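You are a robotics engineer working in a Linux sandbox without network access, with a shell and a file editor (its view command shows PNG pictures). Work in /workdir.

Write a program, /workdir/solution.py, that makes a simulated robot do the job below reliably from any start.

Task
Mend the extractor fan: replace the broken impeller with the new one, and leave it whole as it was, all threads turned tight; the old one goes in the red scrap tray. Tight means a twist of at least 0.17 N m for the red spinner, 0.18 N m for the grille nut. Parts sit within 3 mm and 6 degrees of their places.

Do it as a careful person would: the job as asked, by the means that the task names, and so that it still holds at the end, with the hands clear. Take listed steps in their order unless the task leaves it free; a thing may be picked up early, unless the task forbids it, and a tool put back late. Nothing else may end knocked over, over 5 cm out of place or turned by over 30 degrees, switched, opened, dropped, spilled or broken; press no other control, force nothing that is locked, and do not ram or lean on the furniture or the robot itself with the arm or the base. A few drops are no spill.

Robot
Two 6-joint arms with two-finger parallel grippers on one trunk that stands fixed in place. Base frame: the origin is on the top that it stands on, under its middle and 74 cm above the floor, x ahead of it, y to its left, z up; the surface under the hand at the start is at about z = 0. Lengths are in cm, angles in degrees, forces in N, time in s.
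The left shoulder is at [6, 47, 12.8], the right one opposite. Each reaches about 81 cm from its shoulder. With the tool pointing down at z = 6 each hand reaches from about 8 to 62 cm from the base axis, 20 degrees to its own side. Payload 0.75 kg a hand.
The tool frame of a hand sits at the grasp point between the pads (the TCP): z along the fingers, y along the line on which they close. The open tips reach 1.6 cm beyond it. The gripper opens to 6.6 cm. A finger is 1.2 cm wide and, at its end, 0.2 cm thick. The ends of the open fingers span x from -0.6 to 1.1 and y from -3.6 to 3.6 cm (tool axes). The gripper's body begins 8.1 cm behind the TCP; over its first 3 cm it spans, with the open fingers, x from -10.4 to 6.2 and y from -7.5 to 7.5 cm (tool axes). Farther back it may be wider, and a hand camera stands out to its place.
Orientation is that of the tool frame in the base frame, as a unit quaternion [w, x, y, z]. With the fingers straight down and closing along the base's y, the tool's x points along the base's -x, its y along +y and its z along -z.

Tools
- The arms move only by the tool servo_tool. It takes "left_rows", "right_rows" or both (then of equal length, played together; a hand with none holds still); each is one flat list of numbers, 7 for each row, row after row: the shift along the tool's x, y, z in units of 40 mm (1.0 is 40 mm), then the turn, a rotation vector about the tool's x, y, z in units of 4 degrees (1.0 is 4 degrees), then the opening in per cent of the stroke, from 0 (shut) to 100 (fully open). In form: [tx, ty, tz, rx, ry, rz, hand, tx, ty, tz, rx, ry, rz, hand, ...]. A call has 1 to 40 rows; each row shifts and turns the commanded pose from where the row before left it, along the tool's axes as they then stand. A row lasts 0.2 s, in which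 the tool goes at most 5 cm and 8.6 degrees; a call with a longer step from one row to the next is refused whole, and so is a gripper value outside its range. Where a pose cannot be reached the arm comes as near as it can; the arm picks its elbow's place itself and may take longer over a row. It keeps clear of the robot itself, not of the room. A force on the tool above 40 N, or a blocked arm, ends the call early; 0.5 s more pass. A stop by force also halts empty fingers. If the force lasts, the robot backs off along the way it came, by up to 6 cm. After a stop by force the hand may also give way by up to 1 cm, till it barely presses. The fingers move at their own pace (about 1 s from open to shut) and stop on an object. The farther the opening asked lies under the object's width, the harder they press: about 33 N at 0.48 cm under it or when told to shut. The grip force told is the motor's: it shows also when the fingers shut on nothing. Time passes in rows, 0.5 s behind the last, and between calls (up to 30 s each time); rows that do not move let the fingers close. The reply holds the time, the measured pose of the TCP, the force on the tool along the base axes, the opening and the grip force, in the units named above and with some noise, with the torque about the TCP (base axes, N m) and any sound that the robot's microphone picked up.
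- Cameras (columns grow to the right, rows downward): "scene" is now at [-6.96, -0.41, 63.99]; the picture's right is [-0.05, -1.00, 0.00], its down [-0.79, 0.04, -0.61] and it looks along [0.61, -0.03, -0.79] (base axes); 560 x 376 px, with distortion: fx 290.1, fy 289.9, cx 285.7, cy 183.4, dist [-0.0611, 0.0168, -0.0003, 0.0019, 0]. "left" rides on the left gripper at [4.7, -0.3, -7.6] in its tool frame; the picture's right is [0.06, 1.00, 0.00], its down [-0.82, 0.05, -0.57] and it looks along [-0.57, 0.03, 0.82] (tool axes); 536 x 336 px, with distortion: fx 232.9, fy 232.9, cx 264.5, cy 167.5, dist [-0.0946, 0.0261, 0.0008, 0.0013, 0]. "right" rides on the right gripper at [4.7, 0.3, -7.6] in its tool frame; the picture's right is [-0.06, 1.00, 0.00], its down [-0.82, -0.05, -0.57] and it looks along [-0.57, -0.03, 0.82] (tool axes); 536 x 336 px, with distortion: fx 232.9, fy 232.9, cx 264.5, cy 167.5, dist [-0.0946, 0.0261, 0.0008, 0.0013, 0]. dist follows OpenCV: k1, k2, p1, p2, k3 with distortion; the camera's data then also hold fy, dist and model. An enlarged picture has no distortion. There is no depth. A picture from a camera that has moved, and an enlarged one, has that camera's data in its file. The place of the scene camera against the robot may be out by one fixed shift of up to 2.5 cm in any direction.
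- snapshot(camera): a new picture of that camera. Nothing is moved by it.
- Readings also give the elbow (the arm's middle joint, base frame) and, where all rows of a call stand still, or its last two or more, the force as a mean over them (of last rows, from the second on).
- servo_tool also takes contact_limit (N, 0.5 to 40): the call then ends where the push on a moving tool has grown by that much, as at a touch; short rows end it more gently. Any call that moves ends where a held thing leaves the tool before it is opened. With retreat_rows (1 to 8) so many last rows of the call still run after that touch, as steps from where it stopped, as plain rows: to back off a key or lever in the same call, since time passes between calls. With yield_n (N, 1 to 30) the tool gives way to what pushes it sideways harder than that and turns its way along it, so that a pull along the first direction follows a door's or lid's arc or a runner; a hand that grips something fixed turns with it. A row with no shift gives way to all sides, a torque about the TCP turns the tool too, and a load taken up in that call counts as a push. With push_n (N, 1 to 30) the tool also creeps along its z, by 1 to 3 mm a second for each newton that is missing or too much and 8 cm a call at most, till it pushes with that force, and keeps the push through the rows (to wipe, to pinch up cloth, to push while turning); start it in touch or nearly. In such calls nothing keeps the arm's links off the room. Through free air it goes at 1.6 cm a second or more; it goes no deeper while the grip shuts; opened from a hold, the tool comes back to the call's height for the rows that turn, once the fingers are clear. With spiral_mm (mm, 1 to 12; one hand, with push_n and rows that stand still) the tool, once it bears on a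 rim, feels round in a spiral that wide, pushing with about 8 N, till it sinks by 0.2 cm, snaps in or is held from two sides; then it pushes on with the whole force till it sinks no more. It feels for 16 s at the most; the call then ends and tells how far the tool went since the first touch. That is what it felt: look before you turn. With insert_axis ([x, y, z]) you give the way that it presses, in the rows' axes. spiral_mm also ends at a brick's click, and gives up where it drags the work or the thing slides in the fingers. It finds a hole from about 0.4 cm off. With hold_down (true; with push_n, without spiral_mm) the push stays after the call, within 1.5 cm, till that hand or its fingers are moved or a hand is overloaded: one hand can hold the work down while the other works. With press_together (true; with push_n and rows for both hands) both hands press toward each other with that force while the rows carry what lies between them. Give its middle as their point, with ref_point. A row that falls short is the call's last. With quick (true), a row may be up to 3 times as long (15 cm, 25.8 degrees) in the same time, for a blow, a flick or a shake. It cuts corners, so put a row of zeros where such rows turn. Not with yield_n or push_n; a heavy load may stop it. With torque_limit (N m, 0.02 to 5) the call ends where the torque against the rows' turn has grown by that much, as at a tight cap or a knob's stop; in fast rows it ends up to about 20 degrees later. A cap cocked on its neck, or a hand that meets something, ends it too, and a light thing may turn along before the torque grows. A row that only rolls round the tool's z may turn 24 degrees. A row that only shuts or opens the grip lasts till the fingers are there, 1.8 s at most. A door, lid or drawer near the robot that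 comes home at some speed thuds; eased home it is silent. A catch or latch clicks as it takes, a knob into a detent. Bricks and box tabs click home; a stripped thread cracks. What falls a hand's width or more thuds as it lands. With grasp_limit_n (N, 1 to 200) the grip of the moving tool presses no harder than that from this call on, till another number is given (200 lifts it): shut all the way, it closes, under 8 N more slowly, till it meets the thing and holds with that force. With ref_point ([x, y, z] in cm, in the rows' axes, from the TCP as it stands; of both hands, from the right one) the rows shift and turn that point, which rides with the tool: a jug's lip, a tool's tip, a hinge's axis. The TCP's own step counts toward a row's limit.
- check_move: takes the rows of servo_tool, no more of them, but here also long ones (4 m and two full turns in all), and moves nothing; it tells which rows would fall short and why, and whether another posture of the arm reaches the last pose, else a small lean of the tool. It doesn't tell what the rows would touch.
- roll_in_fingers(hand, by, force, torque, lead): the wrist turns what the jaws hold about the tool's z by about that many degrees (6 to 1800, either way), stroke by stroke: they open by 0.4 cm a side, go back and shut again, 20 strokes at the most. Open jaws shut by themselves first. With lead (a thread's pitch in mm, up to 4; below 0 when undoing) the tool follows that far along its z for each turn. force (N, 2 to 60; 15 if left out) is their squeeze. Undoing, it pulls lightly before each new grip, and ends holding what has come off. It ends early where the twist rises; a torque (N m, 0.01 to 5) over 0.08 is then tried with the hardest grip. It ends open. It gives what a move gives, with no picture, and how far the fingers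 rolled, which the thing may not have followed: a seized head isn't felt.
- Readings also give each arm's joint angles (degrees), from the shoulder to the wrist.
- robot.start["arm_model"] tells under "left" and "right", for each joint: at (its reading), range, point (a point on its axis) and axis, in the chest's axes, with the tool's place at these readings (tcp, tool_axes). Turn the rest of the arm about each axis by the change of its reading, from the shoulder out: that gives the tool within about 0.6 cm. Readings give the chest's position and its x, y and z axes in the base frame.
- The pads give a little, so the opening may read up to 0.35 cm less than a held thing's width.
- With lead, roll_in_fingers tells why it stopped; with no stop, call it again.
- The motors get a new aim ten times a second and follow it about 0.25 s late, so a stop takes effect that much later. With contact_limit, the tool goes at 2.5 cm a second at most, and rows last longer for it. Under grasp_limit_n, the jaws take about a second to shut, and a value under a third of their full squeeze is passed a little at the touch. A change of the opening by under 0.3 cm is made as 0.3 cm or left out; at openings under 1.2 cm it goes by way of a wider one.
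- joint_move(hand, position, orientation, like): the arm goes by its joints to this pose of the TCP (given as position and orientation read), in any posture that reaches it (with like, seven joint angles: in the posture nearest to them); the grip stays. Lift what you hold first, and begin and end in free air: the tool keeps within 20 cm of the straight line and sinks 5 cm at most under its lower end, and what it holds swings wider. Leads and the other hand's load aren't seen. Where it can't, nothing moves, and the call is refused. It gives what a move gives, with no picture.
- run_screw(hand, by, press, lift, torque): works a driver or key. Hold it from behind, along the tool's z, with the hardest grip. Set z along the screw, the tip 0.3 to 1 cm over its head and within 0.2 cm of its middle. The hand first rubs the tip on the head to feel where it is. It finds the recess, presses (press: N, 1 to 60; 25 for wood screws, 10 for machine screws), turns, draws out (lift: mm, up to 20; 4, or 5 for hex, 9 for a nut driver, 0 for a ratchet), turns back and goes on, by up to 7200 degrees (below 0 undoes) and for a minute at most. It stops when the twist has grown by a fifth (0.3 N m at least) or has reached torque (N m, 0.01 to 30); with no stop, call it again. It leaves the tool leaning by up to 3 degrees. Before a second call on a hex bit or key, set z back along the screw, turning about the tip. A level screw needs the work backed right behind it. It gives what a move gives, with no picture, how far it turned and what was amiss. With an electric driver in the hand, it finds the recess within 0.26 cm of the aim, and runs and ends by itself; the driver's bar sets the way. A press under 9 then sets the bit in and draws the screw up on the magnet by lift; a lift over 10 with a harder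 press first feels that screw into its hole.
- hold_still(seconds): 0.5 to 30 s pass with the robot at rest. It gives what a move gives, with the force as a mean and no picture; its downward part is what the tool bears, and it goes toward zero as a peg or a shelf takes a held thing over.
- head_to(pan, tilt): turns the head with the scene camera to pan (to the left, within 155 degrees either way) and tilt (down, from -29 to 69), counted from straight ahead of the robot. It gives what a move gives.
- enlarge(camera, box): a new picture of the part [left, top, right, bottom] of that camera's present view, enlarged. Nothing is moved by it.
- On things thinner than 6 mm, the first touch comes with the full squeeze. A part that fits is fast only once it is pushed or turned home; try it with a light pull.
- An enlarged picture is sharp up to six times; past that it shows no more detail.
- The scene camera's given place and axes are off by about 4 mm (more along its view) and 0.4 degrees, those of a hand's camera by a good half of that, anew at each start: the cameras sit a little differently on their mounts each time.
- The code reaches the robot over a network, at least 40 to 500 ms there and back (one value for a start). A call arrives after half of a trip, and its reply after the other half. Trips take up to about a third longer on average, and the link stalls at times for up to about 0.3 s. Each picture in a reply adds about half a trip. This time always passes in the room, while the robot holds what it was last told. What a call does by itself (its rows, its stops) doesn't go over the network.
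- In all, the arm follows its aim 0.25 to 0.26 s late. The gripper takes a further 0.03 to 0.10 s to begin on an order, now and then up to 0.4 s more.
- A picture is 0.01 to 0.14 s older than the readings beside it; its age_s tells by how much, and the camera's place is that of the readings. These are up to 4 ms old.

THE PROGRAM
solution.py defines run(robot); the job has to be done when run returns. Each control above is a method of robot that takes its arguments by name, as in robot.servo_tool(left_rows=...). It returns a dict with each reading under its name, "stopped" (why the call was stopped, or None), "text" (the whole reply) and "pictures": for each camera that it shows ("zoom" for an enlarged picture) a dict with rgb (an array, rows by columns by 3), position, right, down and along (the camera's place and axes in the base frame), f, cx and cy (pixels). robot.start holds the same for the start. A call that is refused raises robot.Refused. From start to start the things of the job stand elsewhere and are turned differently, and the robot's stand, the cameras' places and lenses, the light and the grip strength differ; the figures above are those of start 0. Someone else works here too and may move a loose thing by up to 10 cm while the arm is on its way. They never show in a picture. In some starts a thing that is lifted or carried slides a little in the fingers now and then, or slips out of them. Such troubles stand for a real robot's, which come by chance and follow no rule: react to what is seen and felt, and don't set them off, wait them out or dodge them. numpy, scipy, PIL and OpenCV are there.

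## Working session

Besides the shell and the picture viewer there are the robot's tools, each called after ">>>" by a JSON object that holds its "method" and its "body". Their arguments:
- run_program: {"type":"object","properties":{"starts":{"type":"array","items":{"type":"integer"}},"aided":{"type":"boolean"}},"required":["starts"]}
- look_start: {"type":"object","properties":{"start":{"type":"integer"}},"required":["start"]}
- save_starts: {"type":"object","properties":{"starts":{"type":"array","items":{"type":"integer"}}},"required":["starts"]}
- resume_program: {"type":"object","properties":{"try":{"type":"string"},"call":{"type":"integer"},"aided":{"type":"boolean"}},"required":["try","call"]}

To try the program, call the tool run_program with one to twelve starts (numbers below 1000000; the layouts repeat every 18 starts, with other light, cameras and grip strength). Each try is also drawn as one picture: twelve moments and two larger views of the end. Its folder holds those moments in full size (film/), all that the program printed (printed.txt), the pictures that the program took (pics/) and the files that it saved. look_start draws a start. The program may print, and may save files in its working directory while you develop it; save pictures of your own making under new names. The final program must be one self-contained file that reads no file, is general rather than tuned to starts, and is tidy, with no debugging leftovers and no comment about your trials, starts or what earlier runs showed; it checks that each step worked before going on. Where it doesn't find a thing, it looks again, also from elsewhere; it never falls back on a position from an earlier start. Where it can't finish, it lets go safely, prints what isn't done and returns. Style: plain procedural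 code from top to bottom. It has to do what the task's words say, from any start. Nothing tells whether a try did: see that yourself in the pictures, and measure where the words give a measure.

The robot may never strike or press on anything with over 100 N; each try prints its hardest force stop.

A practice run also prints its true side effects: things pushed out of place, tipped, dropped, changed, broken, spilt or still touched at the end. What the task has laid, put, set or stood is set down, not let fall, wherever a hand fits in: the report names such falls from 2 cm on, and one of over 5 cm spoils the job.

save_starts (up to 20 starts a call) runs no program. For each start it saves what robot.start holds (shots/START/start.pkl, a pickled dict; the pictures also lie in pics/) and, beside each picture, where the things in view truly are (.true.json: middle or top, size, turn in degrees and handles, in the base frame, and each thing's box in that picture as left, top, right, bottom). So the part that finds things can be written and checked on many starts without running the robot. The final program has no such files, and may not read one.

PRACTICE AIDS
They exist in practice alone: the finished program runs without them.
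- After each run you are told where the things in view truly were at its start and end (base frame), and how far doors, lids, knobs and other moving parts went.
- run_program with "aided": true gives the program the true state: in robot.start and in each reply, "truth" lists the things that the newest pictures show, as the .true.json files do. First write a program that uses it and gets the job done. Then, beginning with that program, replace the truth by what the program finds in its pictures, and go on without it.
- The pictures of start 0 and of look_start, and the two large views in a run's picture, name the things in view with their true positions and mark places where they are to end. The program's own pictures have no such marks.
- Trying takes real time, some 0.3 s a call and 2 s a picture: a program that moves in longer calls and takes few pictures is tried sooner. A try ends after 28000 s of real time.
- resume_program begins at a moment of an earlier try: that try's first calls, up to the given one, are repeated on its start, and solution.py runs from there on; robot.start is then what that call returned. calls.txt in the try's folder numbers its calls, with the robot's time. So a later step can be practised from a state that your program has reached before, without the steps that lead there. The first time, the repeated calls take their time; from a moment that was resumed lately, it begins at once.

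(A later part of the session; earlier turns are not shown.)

```bash
cd /workdir && cat parts/c_vision.py parts/d_models.py
```

```text
# ---------------------------------------------------------------- pictures

def camera_pose(view, x):
    """The true pose of a picture's camera for the calibration x."""
    own = x[SLOT[view.camera]]
    if view.camera == 'scene':
        return frame(own[:3]) @ view.read @ frame(R=rot(own[3:]))
    return forward(view.camera, view.q + own[:6])[0] @ twist(own[6:]) @ S.arm[view.camera].mount


def read_pose(picture):
    axes = np.transpose([picture['right'], picture['down'], picture['along']])
    return frame(picture['position'], Rotation.from_matrix(axes).as_matrix())


def lens(hand):
    """The pose of a hand's camera in its tool frame."""
    return twist(S.x[SLOT[hand]][6:]) @ S.arm[hand].mount


def make_view(camera, picture):
    view = SimpleNamespace(camera=camera, rgb=picture['rgb'], dist=picture.get('dist'), read=read_pose(picture),
                           focal=np.array([picture['f'], picture.get('fy', picture['f'])]),
                           centre=np.array([picture['cx'], picture['cy']]),
                           hidden=np.zeros(picture['rgb'].shape[:2], bool), images={})
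    if camera != 'scene':
        arm = S.arm[camera]
        view.q, view.gap = inverse(camera, view.read @ inv(arm.mount), arm.q), gap(camera)
        if view.q is None:
            view.q = arm.q
        hide(view, inv(lens(camera)), finger_hulls(view.gap))
    view.pose = camera_pose(view, S.x)
    return view


def look(camera):
    return make_view(camera, S.robot.snapshot(camera=camera)['pictures'][camera])


def closer(view, point, radius):
    """An enlarged picture of what lies round a point of this view."""
    rows, columns = view.hidden.shape
    half = radius * view.focal[0] / max(apply(inv(view.pose), point)[2], 3)
    half = np.clip(half, rows / 12, rows / 2 - 1) * np.array([columns / rows, 1])
    middle = np.clip(project(view, point), half, [columns, rows] - half)
    box = [int(v) for v in np.r_[middle - half, middle + half]]
    return make_view(view.camera, S.robot.enlarge(camera=view.camera, box=box)['pictures']['zoom'])


def pixels(view, points):
    """Camera-frame points to pixels."""
    z = np.maximum(points[..., 2], 0.5)
    x, y = points[..., 0] / z, points[..., 1] / z
    if view.dist is not None:
        k1, k2, p1, p2, _ = view.dist
        r2 = np.minimum(x * x + y * y, 2.5)
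        s = 1 + k1 * r2 + k2 * r2 * r2
        x, y = x * s + 2 * p1 * x * y + p2 * (r2 + 2 * x * x), y * s + p1 * (r2 + 2 * y * y) + 2 * p2 * x * y
    return np.stack([x, y], -1) * view.focal + view.centre


def project(view, points):
    return pixels(view, apply(inv(view.pose), points))


def sample(image, uv, how=cv2.INTER_LINEAR):
    uv = np.asarray(uv, np.float32)
    return cv2.remap(image, uv[..., 0], uv[..., 1], how, borderMode=cv2.BORDER_REPLICATE)


def image_of(view, channel):
    """The picture in colour with its shadows lifted, or one colour's strength as darkness."""
    if channel not in view.images:
        rgb = cv2.GaussianBlur(view.rgb.astype(np.float32), (0, 0), 0.6 if view.dist is not None else 1.0)
        if channel == 'plain':
            image = 255 * ((rgb + 8) / 263) ** 0.7
        else:
            r, g, b = np.moveaxis(rgb / (rgb.sum(2, keepdims=True) + 30), 2, 0)
            strength = {'red': r - np.maximum(g, b), 'blue': b - r, 'tan': np.minimum(r, g + 0.05) - b}[channel]
            image = np.dstack([-300 * strength] * 3)
        view.images[channel] = np.ascontiguousarray(image, np.float32)
    return view.images[channel]


def finger_hulls(opening):
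    """Generous outlines of the two fingers in the tool frame."""
    y = opening / 2
    return [np.array([[-0.35, y - 0.1, 1.7], [0.9, y - 0.1, 1.7], [0.9, y + 0.4, 1.7], [-0.35, y + 0.4, 1.7],
                      [-1.4, y - 0.1, -4], [1.7, y - 0.1, -4], [2.1, y + 3.4, -4], [-1.4, y + 3.4, -4],
                      [0.9, y + 4.5, -3.3], [-1.8, y - 0.1, -7], [-1.8, y + 4.5, -7]]) * [1, side, 1]
            for side in (1, -1)]


def hide(view, M, hulls, margin=2):
    """Marks what these convex bodies cover; M takes them to the camera frame."""
    covered = np.zeros(view.hidden.shape, np.uint8)
    for hull in hulls:
        cv2.fillConvexPoly(covered, cv2.convexHull(np.round(pixels(view, apply(M, hull))).astype(np.int32)), 1)
    view.hidden = view.hidden | (cv2.dilate(covered, np.ones((2 * margin + 1,) * 2, np.uint8)) > 0)


def visible(view, uv):
    rows, columns = view.hidden.shape
    at = np.clip(np.round(uv).astype(int), 0, [columns - 1, rows - 1])
    return np.all((uv > 3) & (uv < [columns - 4, rows - 4]), -1) & ~view.hidden[at[..., 1], at[..., 0]]


# ---------------------------------------------------------------- fitting edge models
# A model is a function of the eye's place that gives rows of edge samples: the place, the edge's
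# direction, and the direction of its darker side, which is zero where either side may be darker.

def straight(a, b, dark=(0, 0, 0), step=0.25):
    a, b = np.array(a, float), np.array(b, float)
    count = max(1, int(np.linalg.norm(b - a) / step))
    places = a + np.outer((np.arange(count) + 0.5) / count, b - a)
    return np.hstack([places, np.tile(np.r_[unit(b - a), dark], (count, 1))])


def circle(radius, z, dark=0, count=60, first=0.0, last=360.0):
    """A level circle or arc; dark is -1 if its inside is the darker side."""
    angle = np.radians(first + (last - first) * (np.arange(count) + 0.5) / count)
    out = np.stack([np.cos(angle), np.sin(angle), 0 * angle], 1)
    return np.hstack([out * radius + [0, 0, z], np.cross([0, 0, 1], out), dark * out])


def edge_pixels(view, M, edges):
    uv = pixels(view, apply(M, edges[:, :3]))
    along = pixels(view, apply(M, edges[:, :3] + 0.02 * edges[:, 3:6])) - uv
    along /= np.linalg.norm(along, axis=1, keepdims=True) + 1e-9
    across = along[:, ::-1] * [-1, 1]
    dark = pixels(view, apply(M, edges[:, :3] + 0.02 * edges[:, 6:9])) - uv
    return uv, along, across * np.where((across * dark).sum(1) < 0, -1, 1)[:, None]


def find_edges(image, uv, along, across, either, span):
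    """Offset and strength of the best step near each sample."""
    offset = np.arange(-span - 1, span + 1.01, 0.5)
    track = uv[:, None] + offset[:, None] * across[:, None]
    profile = sum(sample(image, track + k * along[:, None], cv2.INTER_CUBIC) for k in (-1, 0, 1)) / 3
    fall, offset = profile[:, :-2] - profile[:, 2:], offset[1:-1]
    fall = np.where(either[:, None], np.sqrt(np.square(fall).mean(2)), fall.mean(2))
    peak = (fall[:, 1:-1] >= fall[:, :-2]) & (fall[:, 1:-1] >= fall[:, 2:])
    rated = (fall * np.exp(-0.5 * (offset / span) ** 2))[:, 1:-1]
    i, j = np.arange(len(uv)), np.argmax(np.where(peak, rated, -1e9), 1) + 1
    a, b, c = fall[i, j - 1], fall[i, j], fall[i, j + 1]
    return offset[j] + 0.25 * np.clip((a - c) / np.minimum(a - 2 * b + c, -1e-6), -1, 1), b * peak[i, j - 1]


def refine(view, kind, pose, spread, slack=0.3):
    """Fits a kind's edges to the picture, from a pose that is trusted to within spread
    (along and about its own axes) and whose edges lie within slack of the true ones."""
    image, prior = image_of(view, kind.channel), np.diag(1 / np.square(spread))
    M = first = inv(view.pose) @ pose
    scale = view.focal[0] / np.linalg.norm(apply(M, [0, 0, kind.height]))
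    fine = max(0.8, kind.rough * scale)
    for span in np.geomspace(max(4 * fine, slack * scale), 2.5 * fine, 5):
        edges = kind.edges(inv(M)[:3, 3])
        uv, along, across = edge_pixels(view, M, edges)
        seen = visible(view, uv)
        if seen.sum() < max(12, 0.15 * len(seen)):
            return SimpleNamespace(M=first, pose=pose, share=0.0, seen=0.0)
        edges, uv, along, across = edges[seen], uv[seen], along[seen], across[seen]
        offset, strength = find_edges(image, uv, along, across, ~edges[:, 6:].any(1), span)
        found = strength > kind.faint
        J = jacobian(lambda v: (pixels(view, apply(M @ twist(v), edges[:, :3])) * across).sum(1), 6)
        drift, weight = untwist(inv(M) @ first), found / fine ** 2
        for _ in range(5):
            information = J.T @ (J * weight[:, None])
            step = np.linalg.solve(information + prior, J.T @ (weight * offset) + prior @ drift)
            weight = found / (1 + ((offset - J @ step) / (span / 5)) ** 2) / fine ** 2
        M = M @ twist(step)
    good = found & (np.abs(offset - J @ step) < fine)
    return SimpleNamespace(M=M, pose=view.pose @ M, share=good.mean(), seen=seen.mean(), information=information,
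                           uv=uv, good=good)


def match(view, kind, pose, spread, slack):
    """The same from several beginnings for a knob: its flutes may stand any way, and its rims lie close together."""
    ray = unit(apply(pose, kind.height * UP) - view.pose[:3, 3])
    nearer = (0, -0.3, 0.3) if len(kind.phases) > 1 else (0,)
    fits = [refine(view, kind, frame(by * ray) @ pose @ level(0, 0, 0, phase), spread, slack)
            for phase in kind.phases for by in nearer]
    return max(fits, key=lambda fit: fit.share)


def scan(view, kind, middle, reach, yaws=(0,), keep=5):
    """Level poses within reach of middle at which a kind's edges show best, from a picture drawn as seen from above."""
    eye, top = view.pose[:3, 3], middle[2] + kind.height
    pitch = max(kind.grain, 0.7 * np.linalg.norm(eye - [middle[0], middle[1], top]) / view.focal[0])
    inner, border = int(reach / pitch) + 1, int((kind.radius + 0.8 * kind.height) / pitch) + 2
    cells = np.moveaxis(np.mgrid[-inner - border:inner + border + 1, -inner - border:inner + border + 1], 0, -1)
    uv = project(view, np.dstack([middle[:2] + pitch * cells, np.full(cells.shape[:2], top)]))
    density = view.focal[0] * pitch / np.linalg.norm(eye - [middle[0], middle[1], top])
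    flat = sample(cv2.GaussianBlur(image_of(view, 'red' if kind.colour == 'red' else 'plain'), (0, 0), max(0.6, 0.8 * density)), uv)
    slope = np.stack([cv2.Sobel(flat, -1, 0, 1), cv2.Sobel(flat, -1, 1, 0)], -1) / 8
    slope *= (visible(view, uv) / (np.sqrt(np.square(slope).sum(3).mean(2)) + kind.faint))[..., None, None]
    gx, gy = slope[..., 0], slope[..., 1]
    fields = [field.mean(2).astype(np.float32) for field in (gx, gy, gx * gx - gy * gy, 2 * gx * gy)]
    guesses = []
    for yaw in yaws:
        T = level(middle[0], middle[1], middle[2], yaw)
        edges = kind.edges(apply(inv(T), eye))
        sight = apply(T, edges[:, :3]) - eye
        at = np.round(((eye + sight * ((top - eye[2]) / sight[:, 2:]))[:, :2] - middle[:2]) / pitch).astype(int)
        dx, dy = (edges[:, 6:9] @ T[:3, :3].T)[:, :2].T
        tx, ty = (edges[:, 3:6] @ T[:3, :3].T)[:, :2].T * ~edges[:, 6:].any(1)
        votes = 0
        for field, weights in zip(fields, (-dx, -dy, ty * ty - tx * tx, -2 * tx * ty)):
            if weights.any():
                kernel = np.zeros((2 * border + 1,) * 2, np.float32)
                np.add.at(kernel, tuple(np.clip(at + border, 0, 2 * border).T), weights)
                votes = votes + cv2.matchTemplate(field, kernel, cv2.TM_CCORR)
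        votes = votes / len(edges)
        votes[np.linalg.norm(cells[border:-border, border:-border], axis=2) > inner] = -1
        peaks = np.argwhere(votes >= cv2.dilate(votes, np.ones((7, 7), np.uint8)))
        for cell in peaks[np.argsort(-votes[tuple(peaks.T)])[:keep]]:
            guesses.append((votes[tuple(cell)], frame(np.r_[pitch * (cell - inner), 0]) @ T))
    return [T for _, T in sorted(guesses, key=lambda guess: -guess[0])[:keep]]


def coloured(view, kind, pose):
    """Whether the thing's top has its kind's colour."""
    uv = project(view, apply(pose, kind.patch))
    uv = uv[visible(view, uv)]
    if kind.colour is None or len(uv) == 0:
        return kind.colour is None
    strength = {name: -np.median(sample(image_of(view, name)[..., 0], uv[None])) / 300 for name in COLOURS}
    if kind.colour == 'black':
        return strength['red'] < COLOURS['red'] and strength['blue'] < COLOURS['blue']
    return strength[kind.colour] > COLOURS[kind.colour]


def search(view, kind, middle, reach, yaws=(0,), spread=(1, 1, 0.2, 0.5, 0.5, 6), heights=(0,), keep=5):
    """The best fit of a kind that stands within reach of middle, or None."""
    fits = [match(view, kind, guess, spread, 3 * kind.grain)
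            for dz in heights for guess in scan(view, kind, np.add(middle, [0, 0, dz]), reach, yaws, keep)]
    fits = [fit for fit in fits if fit.share > kind.enough and coloured(view, kind, fit.pose)]
    return max(fits, key=lambda fit: fit.share ** 3 * fit.seen, default=None)


# ---------------------------------------------------------------- what the things look like

COLOURS = {'red': 0.13, 'blue': 0.1, 'tan': 0.08}       # from this strength on a thing has the colour


def box(length, width, x=0.0, y=0.0):
    return np.array([[x + a * length / 2, y + b * width / 2, 0] for a, b in ((1, 1), (-1, 1), (-1, -1), (1, -1))])


def disc(radius, x=0.0, y=0.0):
    return circle(radius, 0, count=24)[:, :3] + [x, y, 0]


def polygon_edges(corners, z, step):
    return [straight(a + z * UP, b + z * UP, step=step) for a, b in zip(corners, np.roll(corners, 1, 0))]


def square_edges(eye, half, top, bottom, dark, spared=0.0):
    """A square box's outline: its upper edge, or its lower one where the side shows."""
    edges, end = [], half - 0.3
    for side in (1, -1):
        z = top if side * eye[0] < half else bottom
        edges.append(straight([half * side, -end, z], [half * side, end, z], [side * dark, 0, 0]))
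        z = top if side * eye[1] < half else bottom
        edges += [straight([a, half * side, z], [b, half * side, z], [0, side * dark, 0])
                  for a, b in ((-end, -spared), (spared, end))]
    return edges


def slot_edges(eye, z):
    edges = []
    for x in 0.9356 * np.arange(-6, 7):
        away = 1 if eye[0] < x else -1
        edges += [straight([x - 0.155 * away, 2 * side, z], [x - 0.155 * away, 5 * side, z], [away, 0, 0], 0.5)
                  for side in (1, -1)]
    return edges


def closed_edges(eye):
    return np.vstack(square_edges(eye, 7.5, 9.6, 6.8, 1, 2.5) + slot_edges(eye, 9.59))


def flange_edges(eye):
    return np.vstack(square_edges(eye, 7.5, 7.2, 6.8, 1, 1.0))


def open_edges(eye):
    return np.vstack([flange_edges(eye), circle(4.65, 7.2, -1, 140)])


def grille_edges(eye):
    return np.vstack(square_edges(eye, 7.5, 2.4, 0, 1) + slot_edges(eye, 2.39))


def filter_edges(eye):
    ribs = [straight(np.r_[along * 1.8 + aside, 0.5], np.r_[along * 4.6 + aside, 0.5], step=0.3)
            for along in np.array([[1, 0], [-1, 0], [0, 1], [0, -1]]) for aside in np.outer([0.175, -0.175], along[::-1])]
    return np.vstack([circle(5.48, 0.5, count=80), circle(4.8, 0.5)] + ribs + polygon_edges(box(2.6, 1.3), 1.87, 0.15))


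def fluted(radius, flutes, z, first, last):
    """An arc of a knob's wavy rim."""
    angle = np.radians(np.arange(first, last, 4.0))
    here, there = [(radius - 0.032 * (1 - np.cos(flutes * a))) * np.array([np.cos(a), np.sin(a), 0 * a])
                   for a in (angle, angle + 1e-3)]
    return np.hstack([here.T + z * UP, ((there - here) / np.linalg.norm(there - here, axis=0)).T, 0 * here.T])


def nut_edges(eye):
    facing = heading(eye)
    return np.vstack([fluted(1.315, 12, 1.34, facing + 80, facing + 280), fluted(1.315, 12, 0.32, facing - 75, facing + 75),
                      circle(0.3, 1.43, count=12)])


def spinner_edges(eye):
    facing = heading(eye)
    return np.vstack([fluted(1.22, 10, 1.27, facing + 80, facing + 280), fluted(1.22, 10, 0.08, facing - 75, facing + 75),
                      circle(1.035, 1.53, count=24)])


def hub_edges(eye):
    return np.vstack([circle(1.58, 2.6), circle(0.44, 2.6, -1, 30)])


def board_edges(eye):
    return np.vstack(polygon_edges(box(28, 72), 0.75, 0.8))


def tray_edges(eye):
    return np.vstack(square_edges(eye, 6.3, 2.2, 0.6, -1))


def finger_edges(opening):
    edges = []
    for side in (1, -1):
        y = side * opening / 2
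        edges += [straight([0, y, TIP], [0.6, y, TIP], [0, side, 0], 0.05),
                  straight([-0.229, y, 1.2], [-0.513, y, -0.5], [1, 0, 0], 0.1),
                  straight([0.846, y + 0.294 * side, 1.3], [1.108, y + 0.954 * side, -0.1], [-1, 0, 0], 0.1)]
    return np.vstack(edges)


def kind_of(edges, outline, height, **more):
    """A kind of thing, with its origin under its middle.

    To see it: the channel that shows its edges, its colour and where it has it (patch), the grain of a search,
    how rough and how faint its edges may be, and the share of them that is enough.
    To handle it: the TCP's height in a grip, the width that is gripped, whether that may be at any heading (round),
    and how far above its resting place on the fan it meets its stud, shaft or ring (entry).
    To screw it: how far it rises on its thread (travel).
    """
    traits = dict(phases=(0,), channel='plain', colour=None, patch=np.zeros((1, 3)), grain=0.15, rough=0.02, faint=4.0, enough=0.7,
                  round=False, travel=0.0, radius=np.linalg.norm(outline, axis=1).max())
    return SimpleNamespace(edges=edges, outline=outline, height=height, **{**traits, **more})


CLOSED_FAN = kind_of(closed_edges, box(15, 15), 9.6)
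FILTERED_FAN = kind_of(flange_edges, box(15, 15), 7.2, enough=0.6)
OPEN_FAN = kind_of(open_edges, box(15, 15), 7.2, enough=0.6)
BOARD = kind_of(board_edges, box(28, 72), 0.75, grain=0.35, rough=0.3, enough=0.5)
TRAY = kind_of(tray_edges, box(13, 13), 2.2, channel='red', colour='red', patch=disc(5), grain=0.25, rough=0.25,
               enough=0.6, grip=3.0)
GRILLE = kind_of(grille_edges, box(15, 15), 2.4, enough=0.6, grip=4.2, width=1.72, entry=1.6)
FILTER = kind_of(filter_edges, disc(5.5), 0.5, colour='black', patch=disc(3), rough=0.06, faint=2.0, enough=0.55,
                 grip=2.3, width=1.29, entry=0.5)
NUT = kind_of(nut_edges, disc(1.3), 1.4, colour='black', patch=disc(0.7) + 1.4 * UP, grain=0.1, rough=0.03,
              phases=(0, 7.5, 15, 22.5), enough=0.62, round=True, grip=1.8, width=2.4, entry=0.6, travel=0.6, push=0.0, notch=6.0)
SPINNER = kind_of(spinner_edges, disc(1.2), 1.5, colour='red', patch=disc(0.6) + 1.5 * UP, grain=0.1,
                  rough=0.03, phases=(0, 9, 18, 27), enough=0.62, round=True, grip=1.9, width=2.2, entry=0.85, travel=0.3, push=12.0, notch=3.0)
OLD_IMPELLER, NEW_IMPELLER = [kind_of(hub_edges, disc(4.4), 2.6, colour=colour, patch=disc(1) + 2.6 * UP, grain=0.1,
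                                      rough=0.04, round=True, grip=3.1, width=3.08, entry=3.75)
                              for colour in ('tan', 'blue')]
```

```bash
cd /workdir && cat parts/e_calib.py parts/f_map.py
```

```text
# ---------------------------------------------------------------- the fan as the reference for arms and cameras

def fan(x=None):
    """The fan's pose: its origin lies on the table under its middle, its studs along y."""
    px, py, yaw = (S.x if x is None else x)[SLOT['fan']]
    return level(px, py, 0, yaw)


def setup_calibration():
    """Joint offsets and camera mount of each arm, the scene camera's shift and turn, the fan's place."""
    arm = [2.0, 1.0, 1.0, 3.0, 3.0, 3.0, 0.3, 0.3, 0.4, 0.25, 0.25, 0.25]
    S.x = np.zeros(33)
    S.P = np.diag(np.square(arm + arm + [1.3, 1.3, 1.3, 0.4, 0.4, 0.4] + [50, 50, 90]))


def absorb(residual, noise):
    """Iterated Kalman update; residual(x) is zero for a calibration that explains a measurement."""
    x = S.x
    for _ in range(3):
        H = jacobian(lambda v: residual(x + v), len(x))
        gain = S.P @ H.T @ np.linalg.inv(H @ S.P @ H.T + noise)
        x = S.x - gain @ (residual(x) + H @ (S.x - x))
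    S.x, S.P = x, S.P - gain @ H @ S.P
    S.P = (S.P + S.P.T) / 2


def absorb_fan(view, fit, moved=True):
    """The fan stands loose, so its place is taken as new unless nothing has come near it."""
    if moved:
        S.x[SLOT['fan']] += np.r_[miss(fit.pose, fan())[:2], wrap(yaw_of(fit.pose) - yaw_of(fan()))]
        S.P[SLOT['fan'], SLOT['fan']] += np.diag(np.square([1.0, 1.0, 8.0]))
    noise = np.linalg.inv(fit.information * 2 + 1e-3 * np.eye(6))
    lever = jacobian(lambda v: untwist(inv(fit.M) @ twist(v) @ fit.M), 6)
    noise += lever @ np.diag(np.square([0.04] * 3 + [0.08] * 3)) @ lever.T
    absorb(lambda x: untwist(inv(fit.M) @ inv(camera_pose(view, x)) @ fan(x)), noise)
    view.pose = camera_pose(view, S.x)


def absorb_fingers(hand, views):
    """The open fingers, seen against changing backgrounds, tell how the camera sits on the hand."""
    view = SimpleNamespace(**{**vars(views[-1]), 'pose': lens(hand), 'images': {}})
    view.rgb = np.percentile([v.rgb for v in views], 75, axis=0)
    view.hidden = np.zeros_like(view.hidden)
    fingers = kind_of(lambda eye: finger_edges(view.gap), box(1, 1), TIP)
    fit = refine(view, fingers, np.eye(4), [1, 1, 1, 0.01, 0.01, 0.01], 0.6)
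    fit = refine(view, fingers, fit.pose, [1, 1, 1, 0.01, 0.01, 0.01], 0.2)
    if fit.share < 0.6:
        raise Trouble('the %s camera does not show its fingers' % hand)
    tips, mount = [0.3, 0, TIP], S.arm[hand].mount
    absorb(lambda x: apply(inv(twist(x[SLOT[hand]][6:]) @ mount), tips) - apply(fit.M, tips), 0.03 ** 2 * np.eye(3))


def fan_kind():
    return CLOSED_FAN if S.grille.seated else FILTERED_FAN if S.filter.seated else OPEN_FAN


def note_fan(fit):
    S.x[SLOT['fan']] = *apply(fit.pose, fan_kind().height * UP)[:2], yaw_of(fit.pose)


def fit_fan(view, reach, turn, spread=(1, 1, 0.3, 0.6, 0.6, 6), heights=(0,)):
    return search(view, fan_kind(), fan()[:3, 3], reach, yaw_of(fan()) + np.arange(-turn, turn + 1, 3), spread, heights)


def seek_fan(view):
    """Looks for the fan in a picture that shows all of it: where it was, or else round about."""
    near = fit_fan(view, 2, 12)
    if near and near.share > 0.87:
        return near
    fits = [fit for fit in (near, fit_fan(view, 12, 87 if S.grille.seated else 42)) if fit]
    return max(fits, key=lambda fit: fit.share, default=None)


def track_fan(view, pivot):
    """Follows the fan in a close picture, where one slot looks like the next: it may only have turned about pivot."""
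    kind, best, rating = fan_kind(), None, 0
    for turn in range(-10, 11, 2):
        fit = refine(view, kind, level(*pivot, turn) @ frame(-pivot) @ fan(), (1, 1, 0.3, 0.6, 0.6, 6))
        if fit.share > kind.enough and fit.share - abs(turn) / 400 > rating:
            best, rating = fit, fit.share - abs(turn) / 400
    if best:
        note_fan(best)
    return best


def outward(hand, point):
    """The level direction from the shoulder to a point."""
    return unit((point - S.arm[hand].points[1]) * [1, 1, 0])


def viewpoint(hand, target, turn, distance, lean=0.0):
    """A tool pose from which the hand's camera sees target beyond the finger tips; None if out of reach."""
    away = outward(hand, target)
    for more in range(0, 46, 3):
        R = rot((lean + more) * np.cross(away, UP)) @ down(target, heading(away) + turn * SIDE[hand])[:3, :3]
        T = frame(target - R @ (lens(hand)[:3, 3] + distance * np.array([-0.31, 0, 0.95])), R)
        from_base = np.linalg.norm((apply(T, np.vstack(BODY)) - S.arm[hand].points[1])[:, :2], axis=1).min()
        if from_base > 11 and posture(hand, T) is not None:
            return T
    return None


def calibrate(hand):
    """Looks at the closed fan from several sides."""
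    views = []
    for turn, distance, lean in ((0, 23, 0), (50, 20, 12), (110, 19, -5), (60, 18, -8), (-10, 18, 14), (-60, 20, 0),
                                 (20, 24, 20), (-30, 22, -5), (80, 22, 5)):
        T = viewpoint(hand, apply(fan(), [0, 0, 9.6]), turn, distance, lean)
        if T is None or len(views) == 6:
            continue
        move(hand, T, opening=STROKE)
        view = look(hand)
        fit = fit_fan(view, 3 if views else 7, 9, (3, 3, 3, 6, 6, 6), (0, -1.5, 1.5))
        if fit and fit.share > 0.8:
            absorb_fan(view, fit, moved=len(views) > 2 and np.linalg.norm(miss(fit.pose, fan())[:2]) > 1.5)
            views.append(view)
    if len(views) < 4:
        raise Trouble('the %s camera does not find the fan' % hand)
    absorb_fingers(hand, views)


def survey(kind, z, yaws, spread=(1, 1, 0.3, 0.5, 0.5, 6)):
    """Looks for a kind of thing all over the table, turning the head if need be."""
    for pan, tilt in ((None, None), (0, 58), (30, 55), (-30, 55), (0, 45), (0, 69)):
        if pan is not None:
            note(S.robot.head_to(pan=pan, tilt=tilt))
        view = look('scene')
        eye, sight = view.pose[:3, 3], view.pose[:3, 2]
        middle = eye + sight * (z - eye[2]) / sight[2]
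        fit = search(view, kind, middle, 42, yaws, spread, keep=8)
        if fit:
            return view, fit
    raise Trouble('the head camera does not find one of the things')


def surveyed(kind, z, yaws):
    pose = survey(kind, z, yaws, (1, 1, 0.1, 0.3, 0.3, 6))[1].pose
    return level(*pose[:2, 3], z, yaw_of(pose))


# ---------------------------------------------------------------- where there is room

CELL, CORNER = 0.25, np.array([-20.0, -60.0])           # the height map's grid
BOARD_TOP, TRAY_FLOOR, TRAY_RIM = 0.7, 1.1, 2.9
CLEAR = 13.5                                            # what travels stays above this height
BODY = [np.mgrid[x0:x1:9j, -y:y:11j, z:z:1j].reshape(3, -1).T           # a hand's rail, motor and camera
        for x0, x1, y, z in ((-3, 3, 7.5, -8), (-10.4, -3, 2.3, -8), (3, 6.2, 2.3, -6.8))]


def place(thing):
    return raised(fan() @ thing.seat, thing.rise) if thing.seated else thing.pose


def cells(points):
    return np.clip(np.round((points[..., :2] - CORNER) / CELL).astype(np.int32), 0, [359, 479])


def height_map(without=None, reserved=False):
    """How high things stand all over the table; with reserved, also where they are to be put."""
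    here, housing = np.eye(4), frame(fan()[:3, 3]) if reserved else fan()
    blocks = [(S.board, BOARD.outline, BOARD_TOP), (S.board, box(9, 6.5, -6.2, 15.2), 1.5),         # the board's two rails
              (S.board, box(60, 30, 14, 52), 9), (S.board, box(60, 30, 14, -52), 9),                # beyond its ends
              (here, box(12, 120, -15), 1), (here, disc(5.2), 3), (here, disc(3), 70),              # table's edge, the pole
              (housing, box(15, 15), 9.6 if S.grille.seated else 7.7)]
    blocks += [] if without is S.tray else [(S.tray.pose, TRAY.outline, TRAY_RIM)]
    blocks += [(S.board, box(20, 72, 25 + behind), 3 + 2 * behind) for behind in range(13)]         # the leaning leaflet
    blocks += [(here, disc(10.5, *S.arm[hand].points[1][:2]), 25) for hand in HANDS]
    blocks += [(housing, disc(1.3 if S.grille.seated else 0.4, 0, y), 11) for y in (6.4, -6.4)]
    for thing in S.parts:
        if thing is not without:
            pose = thing.spot if reserved and thing.seated else None if thing.seated or thing.held else thing.pose
            blocks += [] if pose is None else [(pose, thing.kind.outline, pose[2, 3] + thing.kind.grip)]
    heights = np.zeros((360, 480), np.float32)
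    for T, outline, height in sorted(blocks, key=lambda block: block[2]):
        cv2.fillConvexPoly(heights, cells(apply(T, outline))[:, ::-1].copy(), float(height))
    if not S.filter.seated and not reserved:
        cv2.fillConvexPoly(heights, cells(apply(fan(), disc(4.65)))[:, ::-1].copy(), 3.0)
    return heights


def ground(thing, point):
    """The height at which a thing would rest at this point."""
    height = height_map(without=thing)[tuple(cells(point))]
    return TRAY_FLOOR if abs(height - TRAY_RIM) < 0.01 else height


def body_points(opening):
    """The underside of a hand, in its tool frame."""
    fingers = [[x, side * (opening / 2 + 0.2 + 0.47 * up), TIP - up]
               for side in (1, -1) for up in np.arange(0.5, 8, 0.7) for x in (-0.2 - 0.18 * up, 0.7 + 0.18 * up)]
    return np.vstack([fingers] + BODY)


def opening_for(thing):
    return thing.kind.width + 1.4


def easy_yaw(hand, pose):
    return heading(outward(hand, pose[:3, 3])) + 30 * SIDE[hand]


def tool_for(hand, thing, pose, grasp=None):
    """The tool's pose for the thing at pose, turned so that the hand has the most room; None if there is none."""
    heights = cv2.dilate(height_map(without=thing), np.ones((5, 5), np.uint8))
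    body = body_points(opening_for(thing))
    easy = easy_yaw(hand, pose)
    options = [level(*pose[:3, 3], easy + turn) for turn in range(-165, 166, 15)] if thing.kind.round else [pose]
    best, rating = None, -np.inf
    for option in options:
        T = option @ (down(thing.kind.grip * UP, 0) if grasp is None else inv(grasp))
        points = apply(T, body)
        room = (points[:, 2] - heights[tuple(cells(points).T)]).min()
        value = min(room, 1.0) - abs(wrap(yaw_of(T) - easy)) / 400
        if room > -0.3 and value > rating and all(posture(hand, raised(T, dz)) is not None for dz in (-1, 3.5)):
            best, rating = T, value
    return best


def free_spot(thing, hands):
    """A level place, clear of all else, where these hands can set the thing down and take it up again."""
    heights = height_map(without=thing, reserved=True)
    whole, core = [cv2.fillConvexPoly(np.zeros((81, 81), np.uint8), np.int32(outline[:, :2] / CELL + 40.5), 1)
                   for outline in (thing.kind.outline, thing.kind.outline * min(1, 0.3 + 1.5 / thing.kind.radius))]
    top = cv2.dilate(heights, whole)
    even = np.uint8((top == cv2.erode(heights, core)) & (top < BOARD_TOP + 0.1))
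    room = CELL * cv2.distanceTransform(even, cv2.DIST_L2, 5)
    xy = CORNER + CELL * np.moveaxis(np.indices(heights.shape), 0, -1)
    cost = np.linalg.norm(xy - fan()[:2, 3], axis=2) - 6 * np.minimum(room, 3)
    cost += 25 * (heights > 0) * (thing.kind.colour == 'black')             # black hardly shows on the board
    for hand in hands:
        distance = np.linalg.norm(xy - S.arm[hand].points[1][:2], axis=2)
        cost[(distance < 17) | (distance > 56.5) | ((xy[..., 0] < 13) & (xy[..., 1] * SIDE[hand] < 0))] = np.inf
    cost[(room < 0.9) | (np.linalg.norm(xy, axis=2) < 15)] = np.inf
    for _ in range(40):
        cell = np.unravel_index(np.argmin(cost), cost.shape)
        if np.isinf(cost[cell]):
            break
        for yaw in (0, -90 * SIDE[S.main]):
            pose = level(*xy[cell], heights[cell], yaw)
            if all(tool_for(hand, thing, pose) is not None for hand in hands):
                return pose
        cost[np.linalg.norm(xy - xy[cell], axis=2) < 1.5] = np.inf
    raise Trouble('there is no room for the %s' % thing.name)


def within_reach(hand, T):
    """T, leaned about the TCP as far as the arm needs it."""
    axis = np.cross(outward(hand, T[:3, 3]), UP)
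    leaned = (frame(T[:3, 3], rot(lean * axis) @ T[:3, :3]) for lean in range(0, 60, 2))
    return next((L for L in leaned if stretch(hand, L) < REACH - 0.3), T)


def aloft(hand, T):
    """T at the height at which the hand, and what it holds, clears all things."""
    held = S.arm[hand].held
    return within_reach(hand, raised(T, max(0, CLEAR + (held.kind.grip if held else TIP) - T[2, 3])))


def travel(hand, goal, opening=None):
    move(hand, aloft(hand, tool(hand)), aloft(hand, goal), within_reach(hand, goal), opening=opening)


def rest(hand):
    goal = down((22, 32 * SIDE[hand], 22), 0)
    if np.abs(miss(goal, tool(hand))).max() > 3:
        travel(hand, goal)
```

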